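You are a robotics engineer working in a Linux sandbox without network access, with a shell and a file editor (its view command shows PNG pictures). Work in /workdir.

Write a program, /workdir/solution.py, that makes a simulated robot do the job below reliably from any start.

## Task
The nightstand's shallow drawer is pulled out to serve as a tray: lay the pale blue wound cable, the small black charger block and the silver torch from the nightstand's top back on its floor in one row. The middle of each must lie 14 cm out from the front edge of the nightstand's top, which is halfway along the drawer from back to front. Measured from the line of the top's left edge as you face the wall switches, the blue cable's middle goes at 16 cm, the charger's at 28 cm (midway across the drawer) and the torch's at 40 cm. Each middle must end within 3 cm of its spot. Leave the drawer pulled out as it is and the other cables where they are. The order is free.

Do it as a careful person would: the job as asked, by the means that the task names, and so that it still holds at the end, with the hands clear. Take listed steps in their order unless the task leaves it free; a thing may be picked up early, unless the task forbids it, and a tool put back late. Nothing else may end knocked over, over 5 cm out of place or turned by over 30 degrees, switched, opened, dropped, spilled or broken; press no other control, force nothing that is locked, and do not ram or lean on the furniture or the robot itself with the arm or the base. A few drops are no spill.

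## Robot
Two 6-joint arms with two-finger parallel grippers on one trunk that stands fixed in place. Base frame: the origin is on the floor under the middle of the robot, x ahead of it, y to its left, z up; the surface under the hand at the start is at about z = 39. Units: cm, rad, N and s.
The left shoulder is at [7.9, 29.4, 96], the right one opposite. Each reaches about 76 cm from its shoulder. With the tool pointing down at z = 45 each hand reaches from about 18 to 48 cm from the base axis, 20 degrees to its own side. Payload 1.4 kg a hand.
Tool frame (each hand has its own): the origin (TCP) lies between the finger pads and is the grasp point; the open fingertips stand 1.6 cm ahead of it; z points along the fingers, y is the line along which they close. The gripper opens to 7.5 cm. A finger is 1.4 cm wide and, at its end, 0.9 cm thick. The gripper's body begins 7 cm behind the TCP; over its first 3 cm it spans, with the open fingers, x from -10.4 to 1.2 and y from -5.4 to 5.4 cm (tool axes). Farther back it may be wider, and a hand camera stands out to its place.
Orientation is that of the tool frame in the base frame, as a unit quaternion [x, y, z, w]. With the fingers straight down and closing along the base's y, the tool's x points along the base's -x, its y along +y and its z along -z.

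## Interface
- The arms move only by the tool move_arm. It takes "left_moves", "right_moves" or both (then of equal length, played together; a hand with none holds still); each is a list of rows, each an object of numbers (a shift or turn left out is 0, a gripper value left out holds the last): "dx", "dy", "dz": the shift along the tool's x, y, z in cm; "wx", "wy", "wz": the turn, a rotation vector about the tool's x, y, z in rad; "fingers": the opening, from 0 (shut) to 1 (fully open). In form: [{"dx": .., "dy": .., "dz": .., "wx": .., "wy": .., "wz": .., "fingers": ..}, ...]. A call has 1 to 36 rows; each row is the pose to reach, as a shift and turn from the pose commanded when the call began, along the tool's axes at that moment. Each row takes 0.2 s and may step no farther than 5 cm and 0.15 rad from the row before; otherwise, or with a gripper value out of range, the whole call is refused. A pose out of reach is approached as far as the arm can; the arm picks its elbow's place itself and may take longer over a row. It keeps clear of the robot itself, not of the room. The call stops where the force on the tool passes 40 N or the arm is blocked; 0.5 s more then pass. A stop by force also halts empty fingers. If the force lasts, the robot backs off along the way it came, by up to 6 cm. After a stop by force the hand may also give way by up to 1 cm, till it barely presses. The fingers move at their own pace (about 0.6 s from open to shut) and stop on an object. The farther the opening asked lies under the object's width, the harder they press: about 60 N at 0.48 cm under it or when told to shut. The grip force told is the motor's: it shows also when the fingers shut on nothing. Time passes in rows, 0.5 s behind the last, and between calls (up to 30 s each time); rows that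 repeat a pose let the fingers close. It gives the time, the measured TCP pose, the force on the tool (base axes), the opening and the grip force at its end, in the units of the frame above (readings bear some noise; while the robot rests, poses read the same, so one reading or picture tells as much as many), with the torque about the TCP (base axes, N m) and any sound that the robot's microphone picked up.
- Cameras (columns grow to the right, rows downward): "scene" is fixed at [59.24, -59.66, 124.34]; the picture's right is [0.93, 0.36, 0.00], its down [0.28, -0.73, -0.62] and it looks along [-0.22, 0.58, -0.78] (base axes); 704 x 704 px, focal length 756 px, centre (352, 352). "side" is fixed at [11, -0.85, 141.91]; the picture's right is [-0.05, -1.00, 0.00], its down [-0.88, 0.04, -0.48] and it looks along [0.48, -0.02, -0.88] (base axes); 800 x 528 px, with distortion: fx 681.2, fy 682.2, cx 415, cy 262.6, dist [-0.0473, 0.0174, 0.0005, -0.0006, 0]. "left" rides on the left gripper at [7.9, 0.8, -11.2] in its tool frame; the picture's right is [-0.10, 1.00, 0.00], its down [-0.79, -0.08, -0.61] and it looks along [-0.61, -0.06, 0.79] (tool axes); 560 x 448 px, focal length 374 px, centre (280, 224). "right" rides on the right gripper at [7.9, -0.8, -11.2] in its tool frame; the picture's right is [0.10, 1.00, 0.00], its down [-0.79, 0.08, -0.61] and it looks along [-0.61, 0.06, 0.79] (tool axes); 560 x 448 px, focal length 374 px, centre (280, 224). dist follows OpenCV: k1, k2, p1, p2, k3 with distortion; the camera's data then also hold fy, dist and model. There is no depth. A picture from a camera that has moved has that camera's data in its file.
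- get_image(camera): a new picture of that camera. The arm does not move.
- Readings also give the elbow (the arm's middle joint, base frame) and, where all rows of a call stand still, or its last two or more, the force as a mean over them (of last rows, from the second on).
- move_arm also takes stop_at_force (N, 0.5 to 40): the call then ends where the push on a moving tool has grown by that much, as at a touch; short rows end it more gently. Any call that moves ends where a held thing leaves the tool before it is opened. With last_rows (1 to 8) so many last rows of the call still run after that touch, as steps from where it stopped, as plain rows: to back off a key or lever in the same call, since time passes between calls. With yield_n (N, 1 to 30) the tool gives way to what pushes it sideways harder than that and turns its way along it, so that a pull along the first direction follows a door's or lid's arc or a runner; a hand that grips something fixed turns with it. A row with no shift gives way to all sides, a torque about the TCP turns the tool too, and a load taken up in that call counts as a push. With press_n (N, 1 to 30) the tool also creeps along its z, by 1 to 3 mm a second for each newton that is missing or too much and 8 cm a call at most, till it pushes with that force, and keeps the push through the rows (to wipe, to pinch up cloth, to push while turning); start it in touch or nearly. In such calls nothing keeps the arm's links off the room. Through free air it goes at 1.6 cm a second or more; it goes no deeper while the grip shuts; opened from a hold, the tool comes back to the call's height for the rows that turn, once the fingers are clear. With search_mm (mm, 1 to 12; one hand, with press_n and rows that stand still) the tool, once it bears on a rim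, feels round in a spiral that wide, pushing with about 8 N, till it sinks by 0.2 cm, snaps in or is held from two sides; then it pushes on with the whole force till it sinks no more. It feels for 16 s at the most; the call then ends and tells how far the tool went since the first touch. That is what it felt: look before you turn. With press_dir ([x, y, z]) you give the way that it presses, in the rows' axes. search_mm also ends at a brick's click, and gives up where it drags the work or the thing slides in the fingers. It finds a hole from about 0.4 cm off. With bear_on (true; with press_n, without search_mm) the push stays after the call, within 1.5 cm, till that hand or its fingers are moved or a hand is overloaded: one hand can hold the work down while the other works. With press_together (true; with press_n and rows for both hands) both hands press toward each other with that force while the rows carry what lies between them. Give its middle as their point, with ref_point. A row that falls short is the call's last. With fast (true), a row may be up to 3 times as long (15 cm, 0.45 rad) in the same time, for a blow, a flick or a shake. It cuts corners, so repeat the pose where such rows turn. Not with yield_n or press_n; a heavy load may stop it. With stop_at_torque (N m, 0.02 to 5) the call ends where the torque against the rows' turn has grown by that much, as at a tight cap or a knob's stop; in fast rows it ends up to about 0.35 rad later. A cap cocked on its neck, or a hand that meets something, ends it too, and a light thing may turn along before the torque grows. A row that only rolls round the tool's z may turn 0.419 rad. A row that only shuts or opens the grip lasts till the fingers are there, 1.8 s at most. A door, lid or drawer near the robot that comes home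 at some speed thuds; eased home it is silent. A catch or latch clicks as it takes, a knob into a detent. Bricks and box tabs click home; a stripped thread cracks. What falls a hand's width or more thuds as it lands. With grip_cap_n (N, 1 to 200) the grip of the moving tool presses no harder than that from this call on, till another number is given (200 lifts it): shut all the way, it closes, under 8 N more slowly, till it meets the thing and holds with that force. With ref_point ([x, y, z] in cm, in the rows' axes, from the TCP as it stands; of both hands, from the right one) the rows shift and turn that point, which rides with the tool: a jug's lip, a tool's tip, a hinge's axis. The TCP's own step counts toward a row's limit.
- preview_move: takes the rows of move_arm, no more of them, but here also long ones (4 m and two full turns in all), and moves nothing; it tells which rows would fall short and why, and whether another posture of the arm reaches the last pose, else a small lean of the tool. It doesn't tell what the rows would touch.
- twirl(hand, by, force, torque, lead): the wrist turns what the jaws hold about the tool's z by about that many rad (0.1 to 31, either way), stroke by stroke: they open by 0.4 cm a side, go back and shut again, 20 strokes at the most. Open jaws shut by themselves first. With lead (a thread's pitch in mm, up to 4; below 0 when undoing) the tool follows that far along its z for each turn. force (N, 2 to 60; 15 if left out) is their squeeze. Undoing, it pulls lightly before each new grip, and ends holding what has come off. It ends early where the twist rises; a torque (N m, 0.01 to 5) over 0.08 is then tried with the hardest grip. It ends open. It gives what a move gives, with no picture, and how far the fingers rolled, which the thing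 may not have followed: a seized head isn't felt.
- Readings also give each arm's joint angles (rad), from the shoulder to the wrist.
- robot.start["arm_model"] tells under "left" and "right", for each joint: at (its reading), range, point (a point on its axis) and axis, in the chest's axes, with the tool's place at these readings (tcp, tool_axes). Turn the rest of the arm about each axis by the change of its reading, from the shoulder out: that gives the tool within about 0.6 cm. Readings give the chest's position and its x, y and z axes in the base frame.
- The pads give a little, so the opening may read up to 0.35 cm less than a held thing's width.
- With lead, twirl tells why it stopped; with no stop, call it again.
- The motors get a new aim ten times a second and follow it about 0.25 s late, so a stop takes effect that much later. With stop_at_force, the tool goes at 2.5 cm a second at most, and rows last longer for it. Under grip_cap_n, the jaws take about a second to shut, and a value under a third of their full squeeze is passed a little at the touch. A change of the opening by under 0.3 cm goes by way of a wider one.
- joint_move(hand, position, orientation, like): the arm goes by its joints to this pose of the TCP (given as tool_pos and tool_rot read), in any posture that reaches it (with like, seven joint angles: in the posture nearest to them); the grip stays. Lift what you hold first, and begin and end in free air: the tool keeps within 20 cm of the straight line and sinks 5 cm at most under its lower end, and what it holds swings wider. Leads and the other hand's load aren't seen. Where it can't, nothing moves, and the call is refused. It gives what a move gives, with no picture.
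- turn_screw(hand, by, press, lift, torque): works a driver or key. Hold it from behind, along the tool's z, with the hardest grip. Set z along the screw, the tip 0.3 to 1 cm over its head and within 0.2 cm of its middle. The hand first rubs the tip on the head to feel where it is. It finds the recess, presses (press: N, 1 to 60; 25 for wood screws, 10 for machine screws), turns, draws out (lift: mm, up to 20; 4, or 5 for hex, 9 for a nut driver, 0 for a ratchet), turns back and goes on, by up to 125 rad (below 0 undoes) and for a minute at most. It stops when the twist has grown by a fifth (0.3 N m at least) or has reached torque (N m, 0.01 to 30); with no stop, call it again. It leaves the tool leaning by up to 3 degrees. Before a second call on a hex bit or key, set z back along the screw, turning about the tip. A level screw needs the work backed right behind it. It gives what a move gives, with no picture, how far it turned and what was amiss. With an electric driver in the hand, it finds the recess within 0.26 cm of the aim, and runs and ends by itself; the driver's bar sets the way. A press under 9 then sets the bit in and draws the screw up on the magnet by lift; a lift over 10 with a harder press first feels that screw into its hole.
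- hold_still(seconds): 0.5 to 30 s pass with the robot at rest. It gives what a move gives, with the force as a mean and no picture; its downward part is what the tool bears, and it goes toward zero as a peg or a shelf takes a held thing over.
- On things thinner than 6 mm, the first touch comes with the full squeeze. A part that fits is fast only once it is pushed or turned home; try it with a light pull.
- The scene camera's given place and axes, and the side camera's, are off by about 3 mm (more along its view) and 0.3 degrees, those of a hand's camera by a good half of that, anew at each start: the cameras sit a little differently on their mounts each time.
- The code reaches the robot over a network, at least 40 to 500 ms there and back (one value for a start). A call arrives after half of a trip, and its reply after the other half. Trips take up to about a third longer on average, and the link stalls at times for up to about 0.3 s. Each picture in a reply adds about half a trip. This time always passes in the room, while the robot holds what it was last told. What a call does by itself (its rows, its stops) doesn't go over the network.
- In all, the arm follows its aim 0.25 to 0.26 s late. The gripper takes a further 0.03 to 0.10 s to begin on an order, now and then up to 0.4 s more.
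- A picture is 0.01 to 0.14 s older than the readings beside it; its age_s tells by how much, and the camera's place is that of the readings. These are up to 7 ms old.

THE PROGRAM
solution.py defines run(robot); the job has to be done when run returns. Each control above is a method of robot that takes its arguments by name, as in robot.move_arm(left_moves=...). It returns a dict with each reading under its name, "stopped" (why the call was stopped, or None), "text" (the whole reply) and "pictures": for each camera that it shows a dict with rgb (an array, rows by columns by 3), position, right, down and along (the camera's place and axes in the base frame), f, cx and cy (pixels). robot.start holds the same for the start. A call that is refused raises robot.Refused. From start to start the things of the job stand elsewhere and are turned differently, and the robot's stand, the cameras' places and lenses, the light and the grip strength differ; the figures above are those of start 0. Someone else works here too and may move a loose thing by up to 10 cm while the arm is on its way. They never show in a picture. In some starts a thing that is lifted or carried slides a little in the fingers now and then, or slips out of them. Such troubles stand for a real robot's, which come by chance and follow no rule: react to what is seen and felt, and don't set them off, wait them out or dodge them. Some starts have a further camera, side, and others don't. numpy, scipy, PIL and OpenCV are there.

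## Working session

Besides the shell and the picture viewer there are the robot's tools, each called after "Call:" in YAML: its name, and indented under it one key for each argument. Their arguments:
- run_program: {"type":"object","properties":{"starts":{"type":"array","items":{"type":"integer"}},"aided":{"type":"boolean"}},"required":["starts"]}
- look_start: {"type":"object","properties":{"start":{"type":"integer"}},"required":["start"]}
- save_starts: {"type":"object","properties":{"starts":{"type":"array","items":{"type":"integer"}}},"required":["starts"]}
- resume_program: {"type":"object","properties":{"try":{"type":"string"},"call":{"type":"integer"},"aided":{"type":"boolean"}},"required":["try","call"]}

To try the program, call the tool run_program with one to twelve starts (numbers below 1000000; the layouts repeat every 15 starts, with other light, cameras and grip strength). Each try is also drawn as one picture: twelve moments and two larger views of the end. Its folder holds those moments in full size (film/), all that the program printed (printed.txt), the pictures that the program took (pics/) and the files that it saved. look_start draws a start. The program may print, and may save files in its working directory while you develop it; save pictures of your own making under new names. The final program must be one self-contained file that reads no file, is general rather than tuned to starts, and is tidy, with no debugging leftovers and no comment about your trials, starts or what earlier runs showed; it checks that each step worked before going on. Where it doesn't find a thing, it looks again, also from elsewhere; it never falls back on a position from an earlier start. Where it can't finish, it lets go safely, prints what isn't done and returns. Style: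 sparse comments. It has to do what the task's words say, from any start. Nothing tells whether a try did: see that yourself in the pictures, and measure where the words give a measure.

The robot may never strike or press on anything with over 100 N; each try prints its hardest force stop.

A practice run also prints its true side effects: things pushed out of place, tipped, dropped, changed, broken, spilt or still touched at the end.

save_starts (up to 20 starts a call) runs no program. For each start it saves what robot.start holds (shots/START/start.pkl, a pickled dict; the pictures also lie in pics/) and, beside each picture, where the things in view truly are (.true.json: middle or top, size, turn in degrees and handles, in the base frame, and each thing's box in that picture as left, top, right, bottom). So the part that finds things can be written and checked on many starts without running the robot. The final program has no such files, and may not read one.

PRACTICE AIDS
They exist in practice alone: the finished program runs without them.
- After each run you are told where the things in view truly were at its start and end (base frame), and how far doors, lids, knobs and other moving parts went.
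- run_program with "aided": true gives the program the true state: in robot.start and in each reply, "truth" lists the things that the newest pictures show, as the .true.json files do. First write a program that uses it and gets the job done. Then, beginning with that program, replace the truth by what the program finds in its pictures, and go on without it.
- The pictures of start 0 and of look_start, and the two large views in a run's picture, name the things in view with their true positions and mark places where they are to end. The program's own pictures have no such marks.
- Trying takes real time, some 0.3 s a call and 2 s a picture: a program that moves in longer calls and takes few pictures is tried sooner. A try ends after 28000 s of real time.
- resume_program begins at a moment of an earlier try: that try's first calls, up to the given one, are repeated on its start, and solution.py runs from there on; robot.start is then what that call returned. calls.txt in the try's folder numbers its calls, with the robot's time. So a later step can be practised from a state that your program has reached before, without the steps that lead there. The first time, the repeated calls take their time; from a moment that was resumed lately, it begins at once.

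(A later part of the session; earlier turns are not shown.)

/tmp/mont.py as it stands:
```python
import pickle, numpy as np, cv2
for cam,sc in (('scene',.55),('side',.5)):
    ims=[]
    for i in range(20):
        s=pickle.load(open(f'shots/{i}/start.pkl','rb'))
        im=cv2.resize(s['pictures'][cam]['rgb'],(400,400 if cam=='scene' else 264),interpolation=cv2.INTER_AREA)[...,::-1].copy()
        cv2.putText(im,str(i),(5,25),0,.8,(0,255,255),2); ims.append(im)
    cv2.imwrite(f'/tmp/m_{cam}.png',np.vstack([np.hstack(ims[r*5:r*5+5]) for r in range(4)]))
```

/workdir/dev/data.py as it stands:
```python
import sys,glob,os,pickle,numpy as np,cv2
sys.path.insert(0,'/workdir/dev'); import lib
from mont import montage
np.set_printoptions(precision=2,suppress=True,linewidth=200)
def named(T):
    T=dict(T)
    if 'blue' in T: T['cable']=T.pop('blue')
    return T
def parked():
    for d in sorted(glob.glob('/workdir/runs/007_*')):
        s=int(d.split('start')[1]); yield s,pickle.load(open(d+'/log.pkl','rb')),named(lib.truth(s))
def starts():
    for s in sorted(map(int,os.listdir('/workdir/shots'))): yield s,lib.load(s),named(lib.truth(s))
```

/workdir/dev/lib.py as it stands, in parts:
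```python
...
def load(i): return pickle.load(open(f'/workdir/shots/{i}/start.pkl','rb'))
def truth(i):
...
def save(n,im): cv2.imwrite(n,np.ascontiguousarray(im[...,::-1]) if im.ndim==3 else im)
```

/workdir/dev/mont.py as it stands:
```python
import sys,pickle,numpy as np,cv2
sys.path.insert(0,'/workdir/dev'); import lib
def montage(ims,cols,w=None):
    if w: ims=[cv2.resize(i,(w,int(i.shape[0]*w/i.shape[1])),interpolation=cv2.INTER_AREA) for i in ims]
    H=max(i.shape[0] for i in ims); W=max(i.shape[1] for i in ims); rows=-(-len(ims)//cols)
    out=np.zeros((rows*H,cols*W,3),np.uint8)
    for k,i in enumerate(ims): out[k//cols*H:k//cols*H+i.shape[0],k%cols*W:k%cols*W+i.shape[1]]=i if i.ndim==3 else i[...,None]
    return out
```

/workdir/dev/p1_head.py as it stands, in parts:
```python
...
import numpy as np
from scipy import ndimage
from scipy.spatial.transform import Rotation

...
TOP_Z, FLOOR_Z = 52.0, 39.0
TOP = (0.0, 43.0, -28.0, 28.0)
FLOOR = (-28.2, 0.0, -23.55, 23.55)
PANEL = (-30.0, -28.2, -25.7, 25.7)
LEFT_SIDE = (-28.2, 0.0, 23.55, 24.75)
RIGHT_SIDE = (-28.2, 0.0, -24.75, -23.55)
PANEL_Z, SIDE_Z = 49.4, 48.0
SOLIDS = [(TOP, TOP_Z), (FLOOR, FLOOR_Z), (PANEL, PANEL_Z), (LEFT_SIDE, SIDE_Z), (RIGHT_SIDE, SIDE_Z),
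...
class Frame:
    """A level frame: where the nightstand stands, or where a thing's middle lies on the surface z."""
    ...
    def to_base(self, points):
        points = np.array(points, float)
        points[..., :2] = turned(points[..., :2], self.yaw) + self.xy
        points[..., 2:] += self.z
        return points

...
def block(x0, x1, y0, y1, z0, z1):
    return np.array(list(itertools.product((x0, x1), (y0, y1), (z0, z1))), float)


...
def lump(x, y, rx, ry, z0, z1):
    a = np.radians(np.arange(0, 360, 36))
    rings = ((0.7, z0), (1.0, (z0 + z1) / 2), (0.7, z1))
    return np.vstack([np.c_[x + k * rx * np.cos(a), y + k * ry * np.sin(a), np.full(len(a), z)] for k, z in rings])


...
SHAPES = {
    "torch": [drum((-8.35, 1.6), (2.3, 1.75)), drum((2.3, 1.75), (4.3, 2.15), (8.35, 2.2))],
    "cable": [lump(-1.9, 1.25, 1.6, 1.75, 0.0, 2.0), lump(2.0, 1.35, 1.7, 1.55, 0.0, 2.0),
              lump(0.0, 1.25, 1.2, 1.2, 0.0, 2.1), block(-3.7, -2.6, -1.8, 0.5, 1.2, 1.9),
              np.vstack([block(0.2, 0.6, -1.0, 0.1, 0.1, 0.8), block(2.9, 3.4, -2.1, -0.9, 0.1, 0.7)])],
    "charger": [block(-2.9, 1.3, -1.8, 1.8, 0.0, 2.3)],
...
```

View /tmp/a.png

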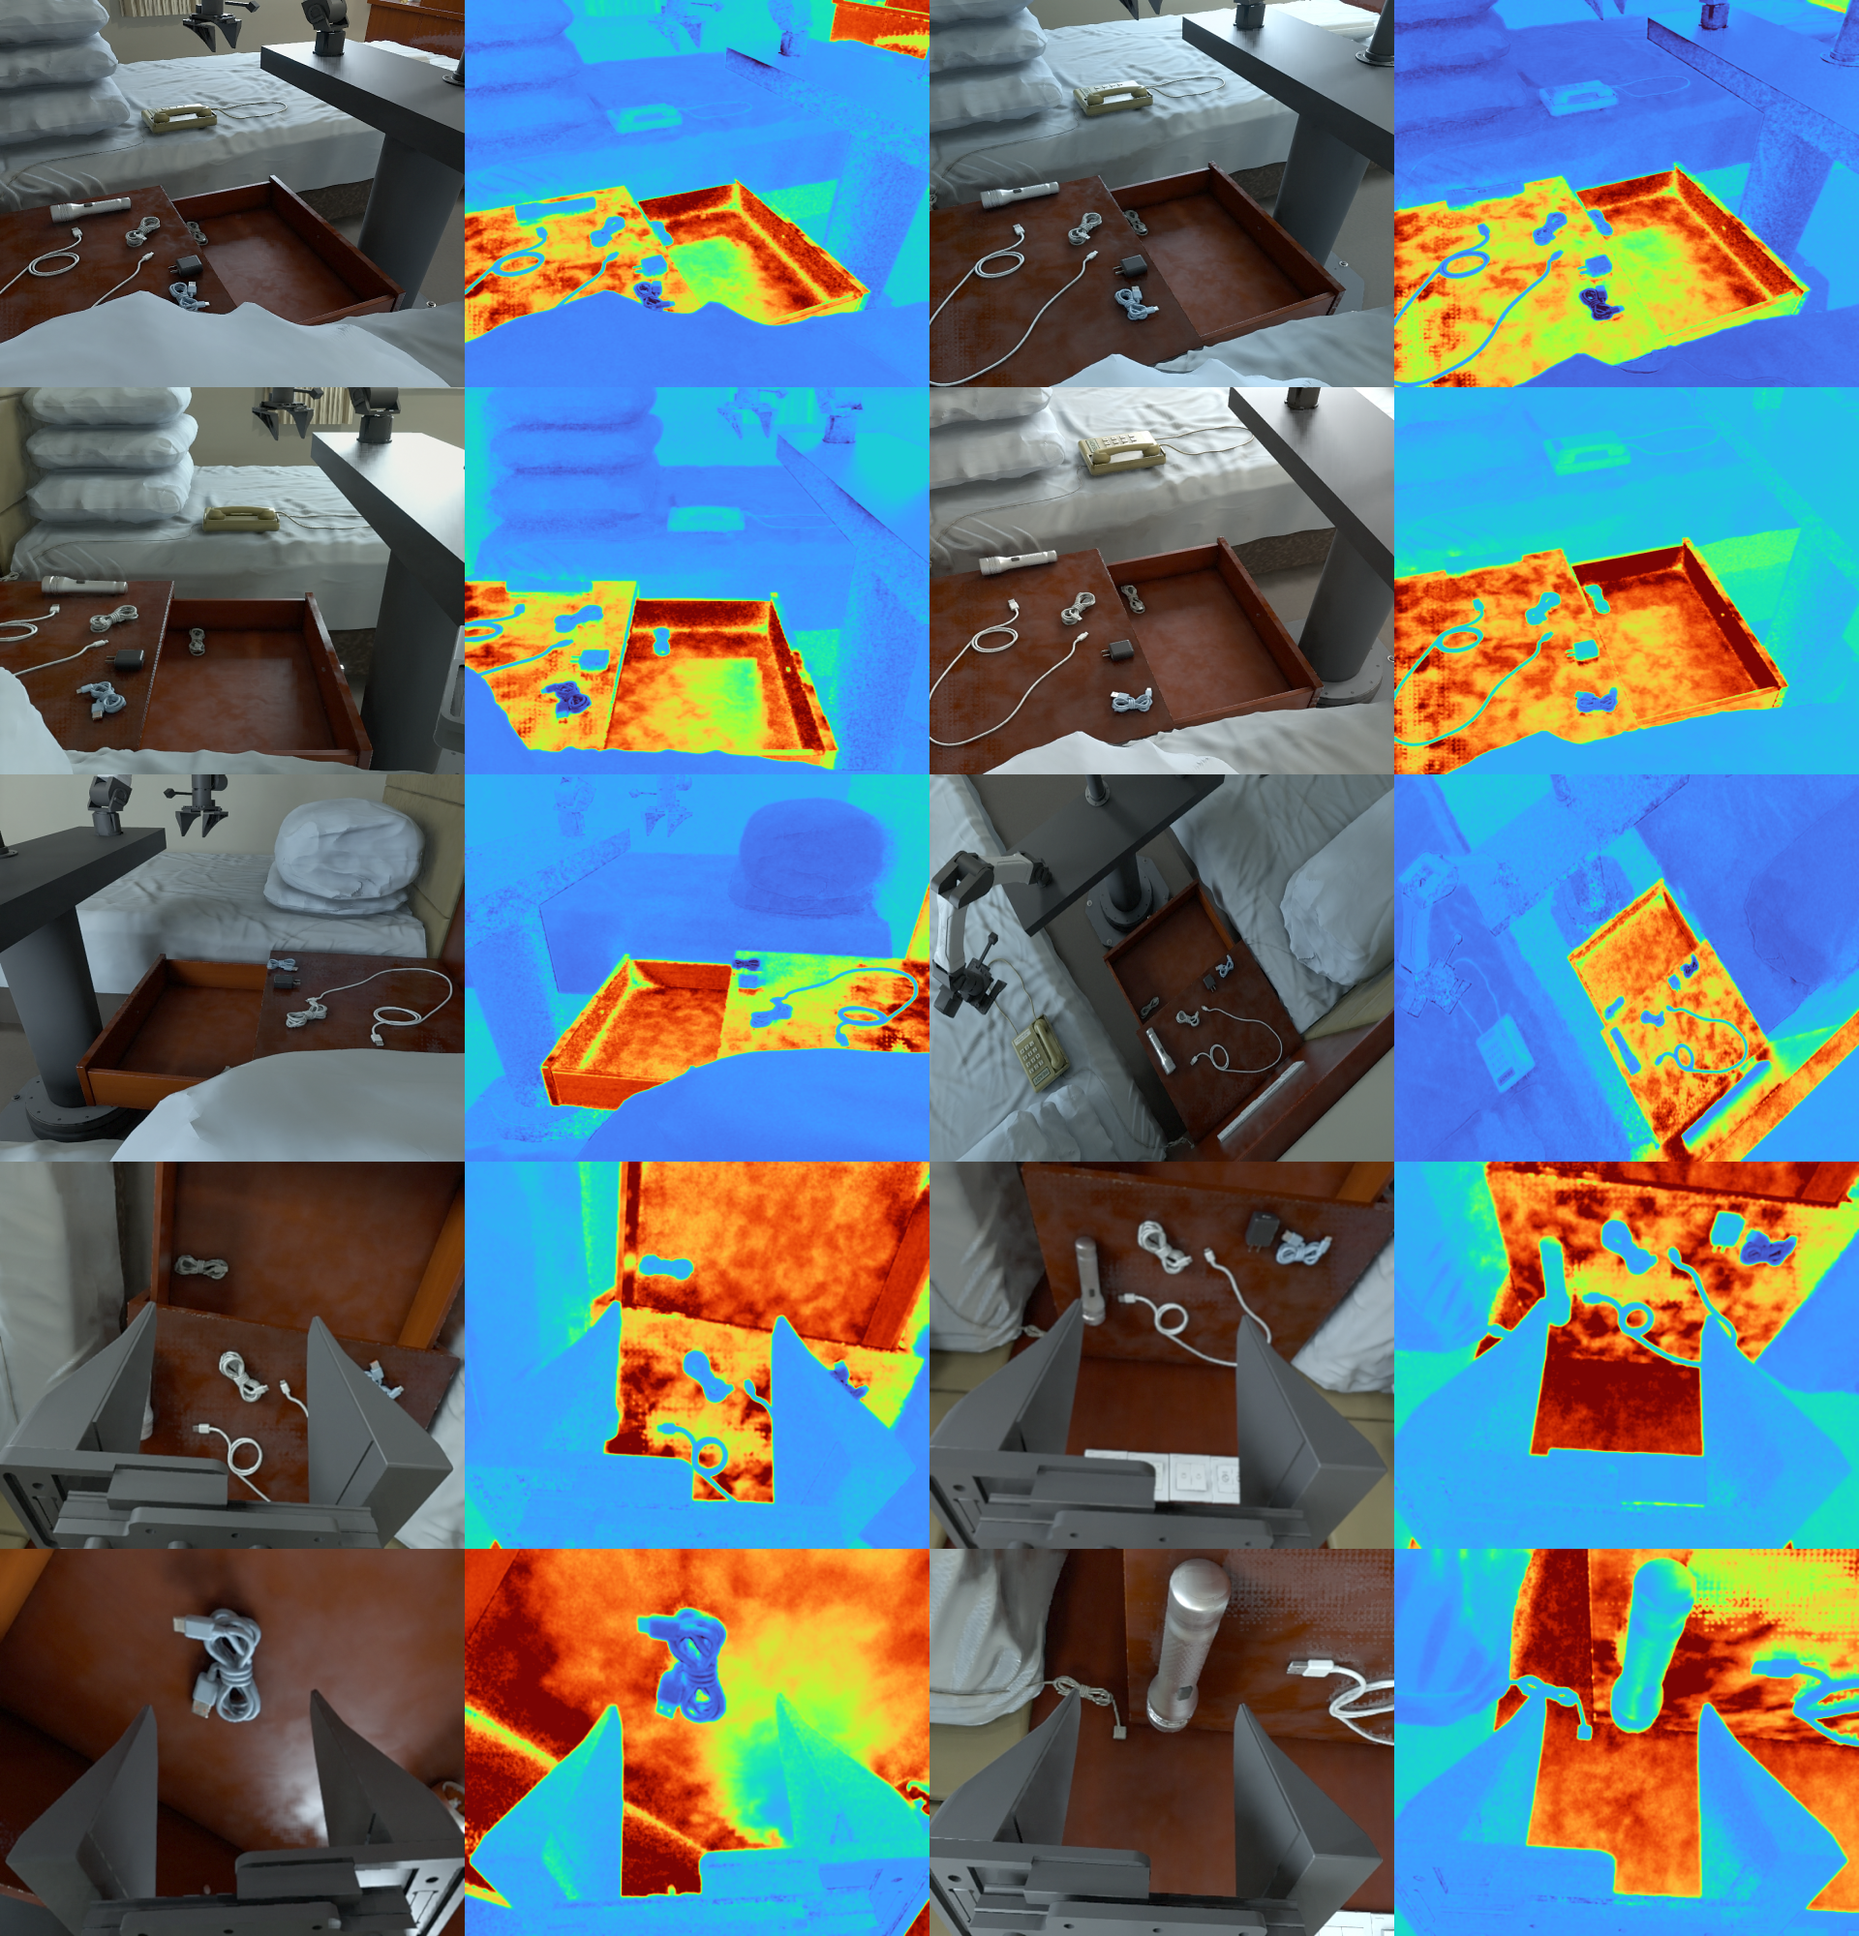

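```bash
cd /workdir; python - <<'E'
import re
s=open('dev/p1_head.py').read()
s=s.replace("from scipy import ndimage\n","from scipy import ndimage, optimize\n")
open('dev/p1_head.py','w').write(s)
E
cat > dev/p2_see.py <<'E'
WOODWORK = [block(*TOP, 20.0, TOP_Z), block(*PANEL, 34.4, PANEL_Z),
            block(*LEFT_SIDE, 37.5, SIDE_Z), block(*RIGHT_SIDE, 37.5, SIDE_Z), block(*FLOOR, 37.5, FLOOR_Z)]


def ramp(values, low, high):
    return np.clip((values - low) / (high - low), 0, 1)


def blurred(image, sigma):
    return cv2.GaussianBlur(image, (0, 0), sigma)


def climb(score, start, steps):
    """The parameters near start with the highest score, and that score."""
    simplex = start + np.vstack([np.zeros(len(start)), np.diag(steps)])
    best = optimize.minimize(lambda p: -score(p), start, method="Nelder-Mead",
                             options=dict(initial_simplex=simplex, xatol=0.03, fatol=np.inf, maxfev=250))
    return best.x, -best.fun


class View:
    """A picture with its camera, and how much each pixel looks like wood or like one of the things."""

    def __init__(self, picture):
        self.position = np.array(picture["position"], float)
        self.axes = np.array([picture[key] for key in ("right", "down", "along")], float)
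        self.focal = np.array([picture["f"], picture.get("fy", picture["f"])])
        self.centre = np.array([picture["cx"], picture["cy"]]) - 0.5
        self.distortion = picture.get("dist", [0.0] * 5)
        red, green, blue = cv2.split(np.log(blurred(picture["rgb"].astype(np.float32), 0.7) + 6))
        plain = red - green < 0.25
        self.redness = red - green - np.median((red - green)[plain])
        self.wood = ramp(self.redness, 0.15, 0.35)
        self.blueness = blue - red - np.median((blue - red)[plain])
        self.lightness = green - np.median(red[self.wood > 0.9])
        self.free = np.ones_like(self.wood)

    def project(self, points):
        p = (points - self.position) @ self.axes.T
        depth = np.maximum(p[..., 2], 0.5)
        x, y = np.clip(p[..., 0] / depth, -8, 8), np.clip(p[..., 1] / depth, -8, 8)
        k1, k2, p1, p2, k3 = self.distortion
        r = np.minimum(x * x + y * y, 1.2)
        gain = 1 + r * (k1 + r * (k2 + r * k3))
        bent = [x * gain + 2 * p1 * x * y + p2 * (r + 2 * x * x), y * gain + p1 * (r + 2 * y * y) + 2 * p2 * x * y]
        return np.stack(bent, -1) * self.focal + self.centre

    def outline(self, parts):
        return [cv2.convexHull(self.project(part).astype(np.float32))[:, 0] for part in parts]

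    def silhouette(self, parts):
        return filled(self.outline(parts), self.wood.shape)


def filled(outlines, shape):
    mask = np.zeros(shape, np.uint8)
    for outline in outlines:
        cv2.fillConvexPoly(mask, np.rint(outline * 16).astype(np.int32), 255, cv2.LINE_8, 4)
    return mask


def wood_edges(view, sigma):
    """Weights that add up highest over a silhouette whose rim runs along the rim of the wood."""
    return (view.wood - blurred(view.wood * view.free, sigma) / (blurred(view.free, sigma) + 1e-3)) * view.free / sigma


def woodwork_fit(view, edges, stand):
    return edges[view.silhouette([stand.to_base(part) for part in WOODWORK]) > 0].sum()


def find_stand(views):
    def score(p):
        return sum(woodwork_fit(view, edge, Frame(p[:2], p[2])) for view, edge in zip(views, edges))

    edges = [wood_edges(view, 14) for view in views]
    best = max((np.array([x, y, 0.0]) for x in range(38, 67, 2) for y in range(-14, 15, 2)), key=score)
    for sigma, step in ((10, 1.5), (3, 0.5)):
        edges = [wood_edges(view, sigma) for view in views]
        best, fit = climb(score, best, [step, step, 2 * step])
    return Frame(best[:2], best[2]), fit


def align(view, stand, pivot, spread):
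    """Turns the camera about the pivot, by some spread at most, till it sees the nightstand where it stands."""
    position, axes = view.position, view.axes

    def score(angles):
        turn = Rotation.from_rotvec(angles @ axes, degrees=True)
        view.position, view.axes = pivot + turn.apply(position - pivot), turn.apply(axes)
        return woodwork_fit(view, edges, stand) - 6 * (angles @ angles) / spread**2

    scale = np.radians(spread) * view.focal[0]
    edges = wood_edges(view, max(scale / 2, 3))
    grid = np.linspace(-1.5, 1.5, 7) * spread
    best = max((np.array([a, b, 0.0]) for a in grid for b in grid), key=score)
    for sigma, step in ((max(scale / 3, 3), spread / 2), (3, spread / 6)):
        edges = wood_edges(view, sigma)
        best, fit = climb(score, best, [step] * 3)
    score(best)
    return best, fit


E
cat > dev/build.py <<'E'
import types,sys
def mod(parts=('p1_head','p2_see')):
    m=types.ModuleType('sol'); sys.modules['sol']=m
    exec(compile(''.join(open(f'/workdir/dev/{p}.py').read() for p in parts),'sol','exec'),m.__dict__); return m
E
cat > dev/t_stand.py <<'E'
from data import *
import build,time; S=build.mod()
for s,St,T in starts():
    e=np.array([T['floor']['top'][0]+14,T['floor']['top'][1]])
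    V=[S.View(St['pictures'][c]) for c in ('scene','side')]
    t=time.time(); out=[]
    for vs in ([V[0]],[V[1]],V):
        st,fit=S.find_stand(vs); out.append(f"{st.xy-e} {st.yaw:5.1f} {fit:4.0f}")
    print(s,' | '.join(out),round(time.time()-t,1))
E
cd dev; python t_stand.py
```

```text
0 [-0.01 -0.12]  -0.7  263 | [ 0.18 -0.39]   0.7  161 | [ 0.02 -0.03]  -0.6  403 1.8
1 [-0.08 -0.13]  -0.7  271 | [-0.15  0.48]  -0.2  252 | [-0.24  0.43]  -0.2  475 1.7
2 [ 0.66 -0.46]  -0.8  322 | [-0.48  0.14]  -0.1  213 | [0.59 0.18]  -0.7  373 2.2
3 [ 0.39 -0.91]  -0.9  240 | [ 4.95 -0.19]  -0.0  218 | [ 0.25 -0.46]  -0.1  386 1.8
4 [-0.2   0.21]  -0.2  284 | [0.09 0.17]  -0.5  225 | [-0.05  0.14]  -0.6  491 2.6
5 [-0.57 -0.12]  -0.3  275 | [-0.11  0.27]   0.1  237 | [-0.56  0.37]  -0.3  462 2.0
6 [-0.02  0.26]  -0.5  324 | [ 0.05 -0.45]   0.1  201 | [-0.03  0.24]  -0.4  469 2.0
7 [-0.11  0.38]  -0.8  281 | [0.05 0.33]  -0.3  280 | [-0.12  0.33]  -0.6  538 1.9
8 [ 0.15 -0.38]   0.1  182 | [-0.11  0.77]  -0.1  267 | [-0.02  0.76]  -0.0  378 2.2
9 [-0.49 -0.13]   0.0  233 | [ 0.33 -0.8 ]   0.3  182 | [-0.32 -0.43]   0.4  314 1.7
10 [-0.24 -0.61]  -0.6  243 | [-0.41  0.55]  -0.3  200 | [-0.46  0.17]   0.2  389 1.8
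11 [0.42 0.55]   0.7  151 | [ 0.22 -0.09]   0.0  236 | [ 0.23 -0.07]   0.1  360 2.3
12 [-0.22  0.04]  -0.5  274 | [-0.24 -0.28]  -0.7  213 | [-0.19 -0.11]  -0.6  467 1.9
13 [-0.38 -0.2 ]  -0.3  215 | [-0.14 -0.12]  -0.6  234 | [-0.35 -0.22]  -0.3  443 2.4
14 [ 0.18 -0.54]  -0.1  305 | [ 0.13 -0.01]  -0.5  241 | [ 0.2  -0.46]   0.2  499 2.9
15 [0.51 0.33]   0.7  206 | [-0.38 -0.04]  -0.1  234 | [-0.12  0.14]  -0.6  354 2.6
16 [-0.24 -1.87]  -0.2  211 | [-0.25 -0.02]  -0.4  209 | [-0.3  -0.35]  -0.1  372 2.5
17 [-0.77  0.24]  -0.3  195 | [7.1  0.07]  -0.1  201 | [-0.26  0.23]  -0.4  405 1.9
18 [-0.14  1.06]  -1.2  226 | [-0.27 -0.34]   0.2  195 | [-0.29  0.38]  -0.2  377 1.5
19 [ 0.19 -0.29]  -0.1  310 | [0.07 0.41]   0.2  228 | [0.17 0.21]   0.2  475 1.7
1000 [-1.06  0.84]  -0.2  292 | [-0.69 -0.17]  -0.6  200 | [-0.83  0.79]  -0.6  352 1.6
1001 [-0.1   0.15]  -0.3  240 | [-0.06  0.25]  -0.0  222 | [-0.12  0.23]  -0.1  449 1.7
1002 [ 0.92 -0.91]  -1.1  296 | [-0.18  0.28]  -0.9  259 | [ 0.46 -0.36]   0.4  398 1.7
1003 [ 0.55 -0.52]  -1.1  263 | [-0.22  0.8 ]   0.0  247 | [-0.   0.4]   0.9  364 2.0
1004 [0.09 0.18]   0.2  243 | [ 2.63 -0.92]   0.4  187 | [0.13 0.04]  -0.1  345 1.9
1005 [-0.65  0.69]  -0.8  220 | [-0.27 -0.15]  -0.2  225 | [-0.53  0.05]  -0.4  375 1.7
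1006 [0.12 0.36]  -1.0  217 | [-0.42 -0.21]   0.0  241 | [-0.35 -0.18]   0.0  398 1.9
1007 [-0.2   0.35]  -0.4  308 | [-0.09  0.12]  -0.0  221 | [-0.22  0.3 ]  -0.5  513 1.9
1008 [-0.13 -0.72]  -0.2  201 | [0.48 0.15]  -0.3  214 | [-0.05 -0.03]   0.1  352 2.3
1009 [-0.42  0.43]  -0.4  281 | [-0.01 -0.08]   0.3  203 | [-0.41  0.36]  -0.5  479 2.7
1010 [-0.19  0.2 ]   0.3  173 | [0.11 0.3 ]  -0.6  256 | [0.1  0.32]  -0.5  394 2.6
1011 [-0.44  0.36]  -0.2  326 | [ 7.83 -0.15]  -0.1  192 | [-0.35  0.3 ]  -0.3  486 2.1
1012 [0.17 0.66]  -0.5  217 | [ 0.04 -0.45]   0.3  233 | [ 0.11 -0.54]   0.0  422 3.1
1013 [ 0.38 -0.13]   0.7  181 | [-0.21  0.3 ]  -0.0  248 | [-0.07  0.36]  -0.1  401 2.7
1014 [ 0.96 -0.23]  -0.8  279 | [ 1.42 -0.24]   0.1  177 | [ 1.   -0.14]  -0.5  434 2.6
1015 [0.05 0.21]   0.3  190 | [-0.42 -0.07]  -0.5  172 | [-0.15  0.22]  -0.1  315 2.8
1016 [ 0.41 -0.67]  -0.5  342 | [0.24 0.11]   0.4  212 | [ 0.39 -0.62]  -0.4  475 2.7
1017 [ 0.89 -0.22]  -0.6  307 | [-0.32  0.07]   0.0  192 | [ 0.86 -0.12]  -0.3  430 3.0
1018 [ 0.34 -0.18]  -0.6  290 | [-0.37  0.27]  -0.1  249 | [0.05 0.15]   0.3  441 2.9
1019 [-0.19  0.81]  -0.3  315 | [0.04 0.41]  -0.8  241 | [-0.09  0.53]  -0.8  487 2.6
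731000 [ 0.5  -0.71]  -0.7  257 | [-0.01 -0.25]  -0.1  187 | [ 0.13 -0.36]   0.2  402 1.9
731001 [0.21 0.89]  -0.5  264 | [4.1  0.81]  -0.3  196 | [0.19 0.89]  -0.4  416 1.8
731002 [0.25 0.24]  -0.3  285 | [-0.55 -0.06]   0.3  224 | [0.25 0.21]  -0.3  472 2.1
731003 [0.7 0.8]   1.3  193 | [-0.26 -0.68]   0.2  218 | [-0.26 -0.03]  -0.8  319 2.5
731004 [0.06 0.28]  -0.3  332 | [-0.18 -0.23]   0.0  210 | [0.02 0.24]  -0.4  512 2.5
731005 [ 0.05 -0.67]   0.3  248 | [-0.04  0.43]  -0.2  179 | [ 0.02 -0.07]   0.4  370 3.1
731006 [0.16 0.04]  -0.4  262 | [-0.17  0.23]   0.0  229 | [-0.08  0.15]   0.2  475 2.4
731007 [ 0.11 -0.39]  -0.7  317 | [-0.28 -0.15]  -0.7  266 | [-0.01 -0.31]  -0.7  528 2.5
731008 [-0.33 -0.18]  -0.8  283 | [0.2  0.16]  -0.2  244 | [-0.02  0.06]  -0.7  459 2.3
731009 [-0.42  0.43]   0.1  323 | [-0.35 -0.29]  -0.1  218 | [-0.37  0.36]  -0.0  467 2.3
731010 [-0.12  0.93]  -1.0  206 | [-0.03 -0.05]  -0.2  254 | [-0.12  0.  ]  -0.4  451 2.7
731011 [-0.03  0.78]   0.4  218 | [0.3  0.74]  -0.4  224 | [-0.02  0.66]   0.1  411 2.4
731012 [-0.27  0.35]  -0.0  223 | [-0.53  0.29]   0.1  230 | [-0.44  0.29]   0.1  444 1.9
731013 [0.37 0.15]  -0.5  237 | [-0.48  0.48]  -1.2  226 | [0.32 0.26]  -0.6  398 1.7
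731014 [-0.11 -0.09]  -0.1  264 | [-0.33 -0.11]   0.4  186 | [-0.22 -0.12]   0.3  436 2.0
731015 [-0.36 -0.39]   0.5  199 | [0.27 0.43]  -0.3  215 | [-0.15 -0.05]   0.4  336 1.7
731016 [-0.44 -0.04]  -0.5  242 | [-0.26  0.4 ]  -0.1  217 | [-0.33  0.09]  -0.2  418 1.9
731017 [-0.23 -1.48]  -1.1  170 | [ 0.13 -0.01]  -0.5  242 | [-0.23  0.02]  -0.5  393 1.9
731018 [0.26 0.01]  -0.5  197 | [ 0.09 -0.29]   0.1  242 | [0.15 0.04]  -0.3  421 1.8
731019 [-0.38  0.09]  -0.2  285 | [-0.15  0.15]  -0.3  297 | [-0.26  0.07]  -0.3  563 2.2
```

```bash
cd /workdir/dev; cat > t_ov.py <<'E'
from data import *
import build,time; S=build.mod()
ims=[]
for s,c in ((3,'side'),(17,'side'),(1011,'side'),(16,'scene'),(731017,'scene'),(1002,'scene')):
    St=lib.load(s); T=lib.truth(s); e=np.array([T['floor']['top'][0]+14,T['floor']['top'][1]])
    v=S.View(St['pictures'][c]); st,fit=S.find_stand([v])
    im=lib.gam(St['pictures'][c]['rgb'],.6).copy(); im[...,0]=np.maximum(im[...,0],v.wood*200)
    for f,col in ((st,(0,255,255)),(S.Frame(e,0),(0,255,0))):
        m=v.silhouette([f.to_base(p) for p in S.WOODWORK]); cs,_=cv2.findContours(m,cv2.RETR_LIST,cv2.CHAIN_APPROX_NONE); cv2.drawContours(im,cs,-1,col,1)
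    ims.append(im[:,60:740] if c=='side' else im[170:,:680])
lib.save('/tmp/a.png',montage(ims,3))
E
python t_ov.py
```

```text
(no output)
```

View /tmp/a.png

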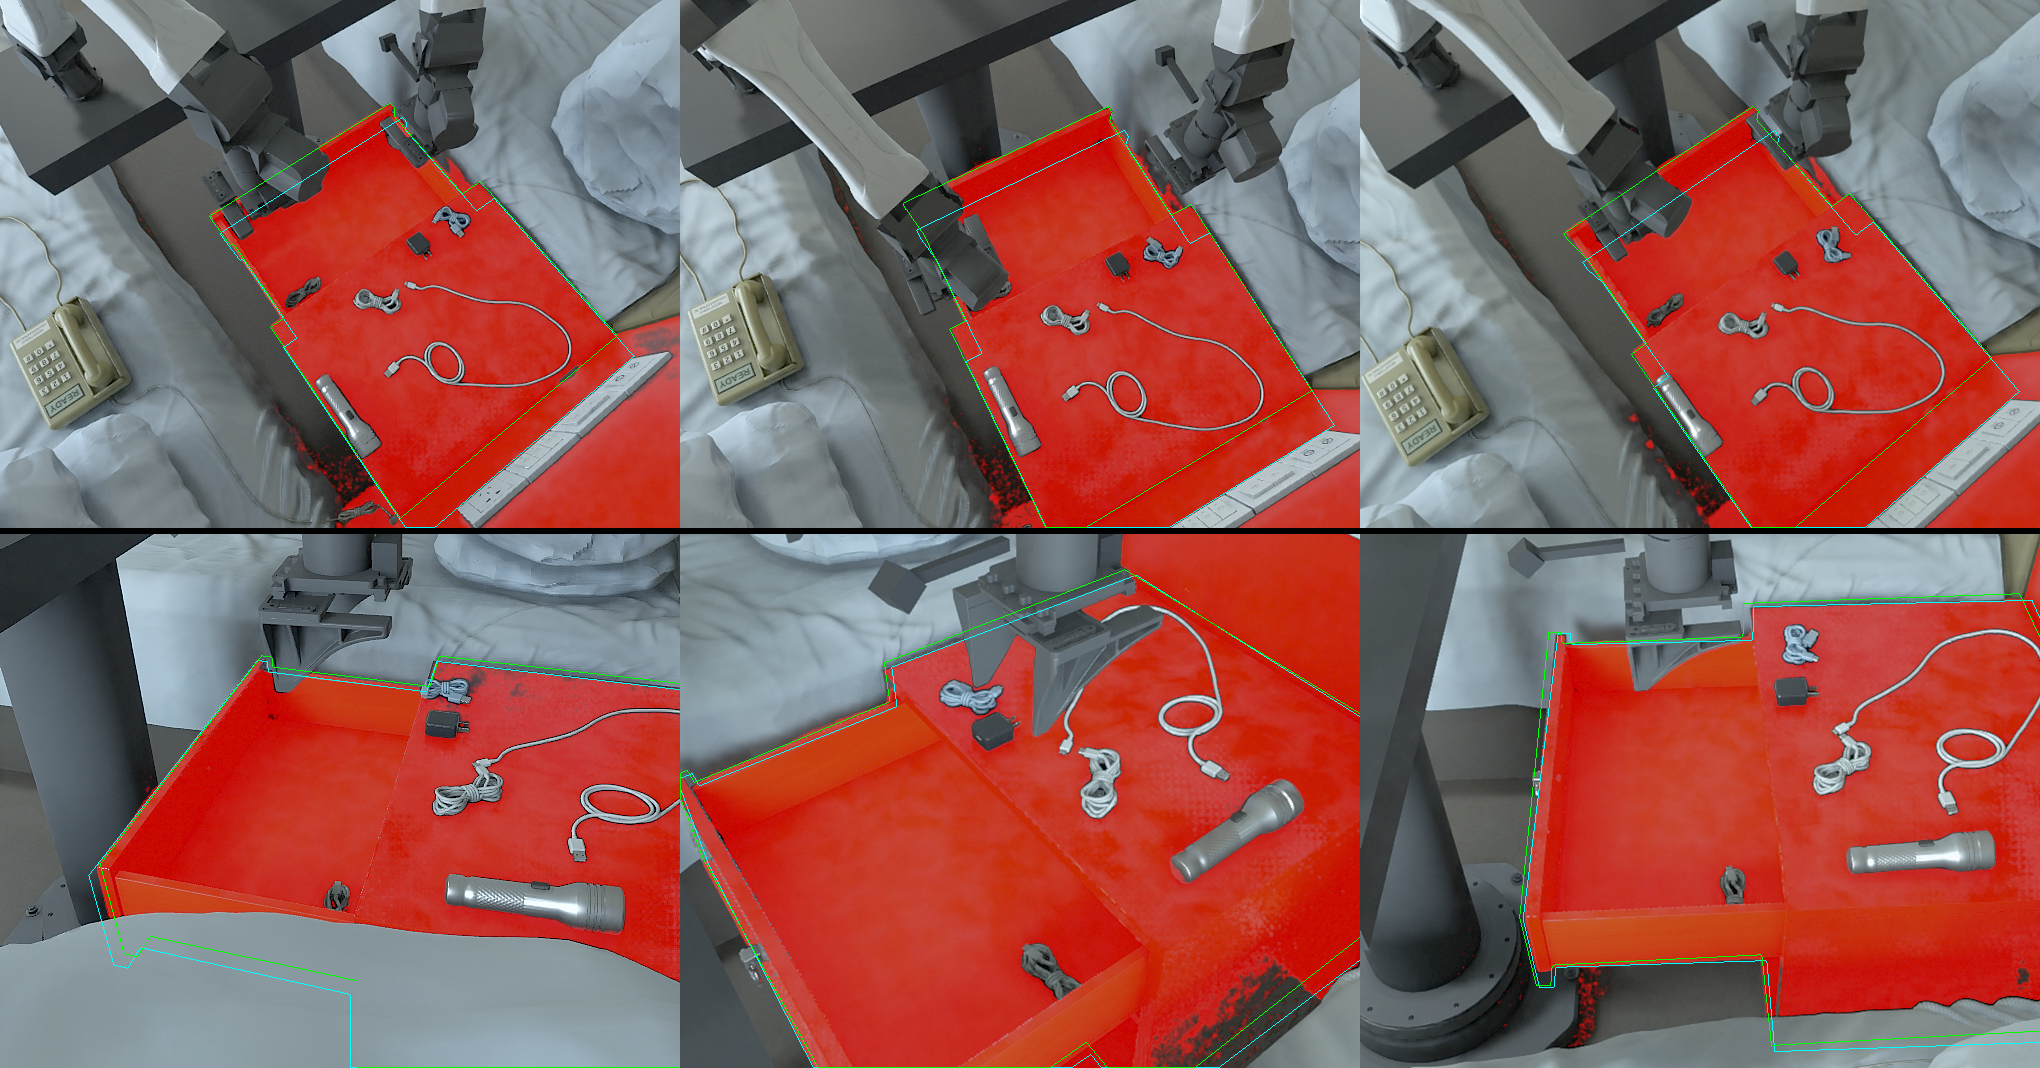

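```bash
cd /workdir/dev; cat > t_dim.py <<'E'
from data import *
import build,time; S=build.mod(); B=S.block
D=dict(tw=28,tx=0,cw=28,cx=0,cz=49.5,pw=25.7,px=-30,pt=-28.2,pz0=34.4,pz1=49.4,sw=24.75,sz0=37.5,sz1=48,ww=30,wz=100)
def parts(d):
    return [B(d['tx'],43,-d['tw'],d['tw'],d['cz'],52),B(d['cx'],43,-d['cw'],d['cw'],20,d['cz']),B(d['px'],d['pt'],-d['pw'],d['pw'],d['pz0'],d['pz1']),B(-28.2,0,-d['sw'],d['sw'],d['sz0'],d['sz1']),B(43,45,-d['ww'],d['ww'],20,d['wz'])]
V=[]
for s,St,T in starts():
    st=S.Frame(np.array([T['floor']['top'][0]+14,T['floor']['top'][1]]),0)
    for c in ('scene','side'):
        v=S.View(St['pictures'][c]); e=S.wood_edges(v,4); v.redness=v.blueness=v.lightness=v.free=None; V.append((v,e,st))
def total(d):
    P=parts(d); return sum(e[v.silhouette([st.to_base(p) for p in P])>0].sum() for v,e,st in V)
for it in range(2):
  for k in D:
    step=2.0 if k in('ww',) else 6 if k=='wz' else 0.8 if k in ('pz0','sz0','cz') else 0.3
    vals=D[k]+step*np.arange(-4,5); sc=np.array([total({**D,k:x}) for x in vals]); D[k]=round(float(vals[sc.argmax()]),2)
    if it: print(k,D[k],(sc-sc.max()).round())
print(D)
E
python t_dim.py
```

```text
tw 27.4 [ -769.  -349.   -76.     0.   -26.  -575. -2194. -3859. -5094.]
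tx -0.3 [-689. -578. -427. -200.    0.  -46. -183. -245. -281.]
cw 28.3 [-1563. -1500. -1383.  -820.     0.  -541. -1826. -2945. -3684.]
cx 0.0 [-771. -530. -280. -103.    0.  -91. -186. -251. -318.]
cz 50.3 [-1282. -1211. -1082.  -648.     0.  -222. -1808. -4321. -5572.]
pw 25.1 [-761. -513. -250.    0.  -11. -104. -308. -538. -723.]
px -30.0 [-6331. -5281. -3433. -1085.     0. -1236. -3540. -5394. -6564.]
pt -28.5 [-446. -272. -134.  -39.    0.  -30.  -68. -112. -151.]
pz0 37.6 [ -99.  -75.  -41.  -13.    0.  -22.  -90. -139. -179.]
pz1 49.7 [-2630. -1805. -1001.  -320.     0.  -265.  -905. -1730. -2569.]
sw 25.05 [-4160. -3507. -2467.  -997.     0.  -440. -1904. -3547. -4633.]
sz0 38.3 [-1379. -1202.  -757.  -217.     0.  -401.  -874. -1134. -1255.]
sz1 48.3 [-1677. -1129.  -641.  -221.     0.  -185.  -585. -1068. -1545.]
ww 28.0 [-1133.  -987.  -927.  -689.     0.  -246.  -974. -1100. -1206.]
wz 124.0 [-201. -179. -166. -160.    0. -161. -193. -271. -451.]
{'tw': 27.4, 'tx': -0.3, 'cw': 28.3, 'cx': 0.0, 'cz': 50.3, 'pw': 25.1, 'px': -30.0, 'pt': -28.5, 'pz0': 37.6, 'pz1': 49.7, 'sw': 25.05, 'sz0': 38.3, 'sz1': 48.3, 'ww': 28.0, 'wz': 124.0}
```

```bash
cd /workdir/dev; python - <<'E'
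s=open('p1_head.py').read()
s=s.replace("PANEL = (-30.0, -28.2, -25.7, 25.7)","PANEL = (-30.0, -28.2, -25.3, 25.3)").replace("23.55, 24.75)","23.55, 25.0)").replace("-24.75, -23.55)","-25.0, -23.55)").replace("PANEL_Z, SIDE_Z = 49.4, 48.0","PANEL_Z, SIDE_Z = 49.6, 48.2")
open('p1_head.py','w').write(s)
s=open('p2_see.py').read()
a=s.index("WOODWORK ="); b=s.index("def ramp")
s=s[:a]+'''WOODWORK = [block(*TOP, 20.0, TOP_Z), block(*PANEL, 37.8, PANEL_Z), block(*LEFT_SIDE, 38.0, SIDE_Z),
            block(*RIGHT_SIDE, 38.0, SIDE_Z), block(*FLOOR, 38.0, FLOOR_Z), block(43.0, 45.0, -28.0, 28.0, 20.0, 124.0)]


'''+s[b:]
open('p2_see.py','w').write(s)
E
cat > t_stand.py <<'E'
from data import *
import build,time; S=build.mod(); R=[]
for s,St,T in starts():
    e=np.array([T['floor']['top'][0]+14,T['floor']['top'][1]])
    V=[S.View(St['pictures'][c]) for c in ('scene','side')]
    out=[]
    for vs in ([V[0]],[V[1]],V):
        st,fit=S.find_stand(vs); out.append([*(st.xy-e),st.yaw,fit])
    R.append(out)
    if np.abs(np.array(out)[:,:3]).max()>1.2: print(s,np.array(out).ravel())
R=np.array(R); print(R.mean(0),R.std(0),R.min(0),R.max(0),sep='\n')
E
python t_stand.py
```

```text
3 [  0.5   -1.25  -1.26 267.08  -0.44  -0.2    0.06 255.61   0.05  -0.48   0.44 432.91]
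16 [ -0.04  -1.61  -0.47 230.01  -0.4   -0.26   0.36 239.03  -0.42  -0.66   0.7  359.41]
1005 [ -0.64   0.98  -1.61 195.06  -0.51  -0.3    0.45 270.28  -0.26  -0.09   0.51 409.53]
1008 [ -0.69  -9.21  -2.47 202.44   0.41   0.02   0.05 226.98  -0.03  -0.04   0.06 390.92]
731003 [  0.67   1.22   0.94 213.1   -0.26  -0.43  -0.15 251.76  -0.22  -0.29  -0.39 309.22]
[[ -0.    -0.11  -0.16 287.04]
 [ -0.09   0.04   0.03 253.97]
 [ -0.07   0.04   0.07 474.61]]
[[ 0.41  1.3   0.58 56.56]
 [ 0.28  0.29  0.25 28.29]
 [ 0.29  0.3   0.38 70.14]]
[[ -0.94  -9.21  -2.47 158.38]
 [ -0.6   -0.71  -0.67 194.67]
 [ -0.88  -0.66  -0.61 309.22]]
[[  1.12   1.22   0.94 395.91]
 [  0.5    0.73   0.58 321.41]
 [  0.72   0.93   1.09 624.76]]
```

```bash
cd /workdir/dev; cat >> data.py <<'E'
def tstand(S,T): return S.Frame(np.array([T['floor']['top'][0]+14,T['floor']['top'][1]]),0)
def tplace(S,name,t): return S.Frame(np.array(t['centre'][:2]), t['yaw']+(90 if name=='charger' else 0), 52. if t['centre'][2]>48 else 39.)
E
cat > t_stat.py <<'E'
from data import *
import build,time; S=build.mod()
S.SHAPES['white']=[S.lump(0,0,4.5,1.5,0,2.5)]; S.SHAPES['dark']=[S.lump(0,0,4.5,1.3,0,2.0)]
R={}
def add(v,T,tag):
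    for n in S.SHAPES:
        if n not in T: continue
        pl=tplace(S,n,T[n]); m=v.silhouette([pl.to_base(p) for p in S.SHAPES[n]])>0
        if m.sum()<50: continue
        k=m&(v.wood<0.3)
        ring=(cv2.dilate(m.astype(np.uint8),np.ones((15,15)))>0)&~m
        if k.sum()<0.6*m.sum() or v.wood[ring].mean()<0.6: continue
        R.setdefault((n,tag),[]).append([np.percentile(f[k],[20,50,80]) for f in (v.redness,v.blueness,v.lightness)])
for s,St,T in starts():
    for c in ('scene','side'):
        v=S.View(St['pictures'][c]); S.align(v,tstand(S,T),v.position,0.4); add(v,T,c)
for s,L,T in parked():
    out=[]
    for e in L[2:]:
        v=S.View(e['pic']); a,fit=S.align(v,tstand(S,T),e['poses'][e['cam']][:3],4); add(v,T,'hand'); out+=[*a,fit]
    print(s,np.round(out,1))
for k in sorted(R):
    a=np.array(R[k]); print(k,len(a)); 
    for i,f in enumerate(('red','blue','light')): print('    ',f,'p20/50/80 mean',a[:,i].mean(0),'median range',a[:,i,1].min().round(2),a[:,i,1].max().round(2))
E
python t_stat.py
```

```text
1001 [  0.8  -0.3   3.  125.6  -2.8  -0.5   3.8 125.   -4.1  -5.9   0.2  55.3   2.8  -3.2  -5.2  98.8]
1004 [  2.    0.9   4.3 241.5  -3.3   0.4   4.   95.9   0.5  -2.6   3.  248.5   2.7  -0.7   0.8  95. ]
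1005 [ -0.    0.1  -1.3 140.1   0.2   0.1   0.4 136.5  -0.7   1.    0.6 127.   -1.1   0.3   0.9 125.5]
1006 [  2.8   1.1   0.8 127.2  -1.4   1.1   1.  114.6  -1.7   1.6  -0.1 126.1  -2.1   0.7   0.6 140.3]
1008 [ -1.5   0.7   1.2 131.4  -3.3   0.3   1.8 137.   -1.2  -1.9   0.8 112.1   2.5   1.   -1.2 108.8]
1010 [  3.2   4.9  -5.1 126.8  -0.7   1.5   1.   76.9  -3.4  -1.6   1.5 130.4   4.5   6.   -2.   82.7]
1012 [ -2.4  -0.3  -2.  146.2  -3.3  -0.1  -0.8 132.5  -0.1  -1.7  -1.7 125.4   2.7  -1.   -0.4  90.4]
1013 [ -3.   -2.1   1.6 149.3  -2.5  -1.7   0.2 135.9  -1.8  -0.    0.3 128.   -2.2  -0.2   0.  127.2]
1015 [ -3.2  -1.7  -0.9 120.2  -4.9  -1.7   0.2 119.7   2.8   0.2   3.1 115.7   3.7   1.    2.   99.5]
1017 [  0.6   1.5  -4.1 167.6   1.3   1.7  -3.  153.3  -2.2   1.8  -0.1 141.4   1.2   5.6  -2.4 103.1]
1018 [ -1.1   0.9  -3.  141.1  -1.7   1.   -1.7 138.9   1.   -4.6  -0.2 108.3  -0.2  -4.8   0.2 119. ]
731004 [ -0.2   0.8   0.8 145.6   0.6   1.1   0.2 151.8  -1.6   4.5   0.1 120.2  -2.3   3.9  -0.3 111.8]
('cable', 'hand') 30
     red p20/50/80 mean [-0.2  -0.16 -0.12] median range -0.18 -0.14
     blue p20/50/80 mean [0.23 0.29 0.36] median range 0.25 0.33
     light p20/50/80 mean [0.41 0.82 1.04] median range 0.65 0.98
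('cable', 'scene') 58
     red p20/50/80 mean [-0.19 -0.14 -0.08] median range -0.17 -0.11
     blue p20/50/80 mean [0.19 0.27 0.35] median range 0.21 0.33
     light p20/50/80 mean [0.35 0.8  1.07] median range 0.59 0.98
('cable', 'side') 59
     red p20/50/80 mean [-0.19 -0.15 -0.08] median range -0.17 -0.1
     blue p20/50/80 mean [0.19 0.28 0.36] median range 0.21 0.33
     light p20/50/80 mean [0.19 0.75 1.01] median range 0.45 0.88
('charger', 'hand') 26
     red p20/50/80 mean [0.03 0.05 0.07] median range 0.01 0.07
     blue p20/50/80 mean [-0.08 -0.05 -0.03] median range -0.08 -0.0
     light p20/50/80 mean [-0.48 -0.38 -0.29] median range -0.49 -0.28
('charger', 'scene') 60
     red p20/50/80 mean [-0.    0.02  0.06] median range -0.01 0.04
     blue p20/50/80 mean [-0.05  0.    0.04] median range -0.05 0.06
     light p20/50/80 mean [-0.58 -0.17 -0.11] median range -0.34 0.13
('charger', 'side') 60
     red p20/50/80 mean [-0.    0.02  0.07] median range -0.01 0.05
     blue p20/50/80 mean [-0.07 -0.01  0.01] median range -0.05 0.04
     light p20/50/80 mean [-0.29 -0.21 -0.17] median range -0.36 -0.09
('dark', 'hand') 8
     red p20/50/80 mean [0.01 0.03 0.05] median range 0.02 0.04
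     blue p20/50/80 mean [-0.14 -0.11 -0.08] median range -0.12 -0.08
     light p20/50/80 mean [-0.43  0.03  0.31] median range -0.15 0.2
('dark', 'scene') 24
     red p20/50/80 mean [0.03 0.05 0.08] median range 0.03 0.07
     blue p20/50/80 mean [-0.17 -0.13 -0.1 ] median range -0.17 -0.09
     light p20/50/80 mean [-0.49  0.04  0.3 ] median range -0.1 0.23
('dark', 'side') 43
     red p20/50/80 mean [0.01 0.04 0.07] median range 0.0 0.09
     blue p20/50/80 mean [-0.14 -0.1  -0.07] median range -0.19 -0.05
     light p20/50/80 mean [-0.47 -0.02  0.26] median range -0.24 0.15
('torch', 'hand') 21
     red p20/50/80 mean [0.04 0.07 0.1 ] median range 0.04 0.09
     blue p20/50/80 mean [-0.17 -0.12 -0.07] median range -0.16 -0.07
     light p20/50/80 mean [0.34 0.51 0.65] median range 0.32 0.64
('torch', 'scene') 48
     red p20/50/80 mean [0.02 0.04 0.08] median range 0.02 0.08
     blue p20/50/80 mean [-0.13 -0.08 -0.04] median range -0.16 -0.03
     light p20/50/80 mean [0.5  0.82 1.14] median range 0.56 0.95
('torch', 'side') 50
     red p20/50/80 mean [0.01 0.03 0.06] median range -0.0 0.06
     blue p20/50/80 mean [-0.08 -0.04 -0.  ] median range -0.1 0.01
     light p20/50/80 mean [0.49 0.79 1.11] median range -0.22 0.98
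('white', 'hand') 1
     red p20/50/80 mean [-0.01  0.    0.03] median range 0.0 0.0
     blue p20/50/80 mean [-0.08 -0.04 -0.01] median range -0.04 -0.04
     light p20/50/80 mean [0.33 0.69 1.04] median range 0.69 0.69
('white', 'scene') 8
     red p20/50/80 mean [-0.02  0.    0.02] median range -0.01 0.01
     blue p20/50/80 mean [-0.05 -0.02  0.02] median range -0.03 -0.0
     light p20/50/80 mean [0.39 0.81 1.13] median range 0.54 1.03
('white', 'side') 33
     red p20/50/80 mean [-0.02 -0.    0.02] median range -0.03 0.02
     blue p20/50/80 mean [-0.05 -0.02  0.01] median range -0.04 0.04
     light p20/50/80 mean [0.32 0.77 1.07] median range 0.64 0.9
```

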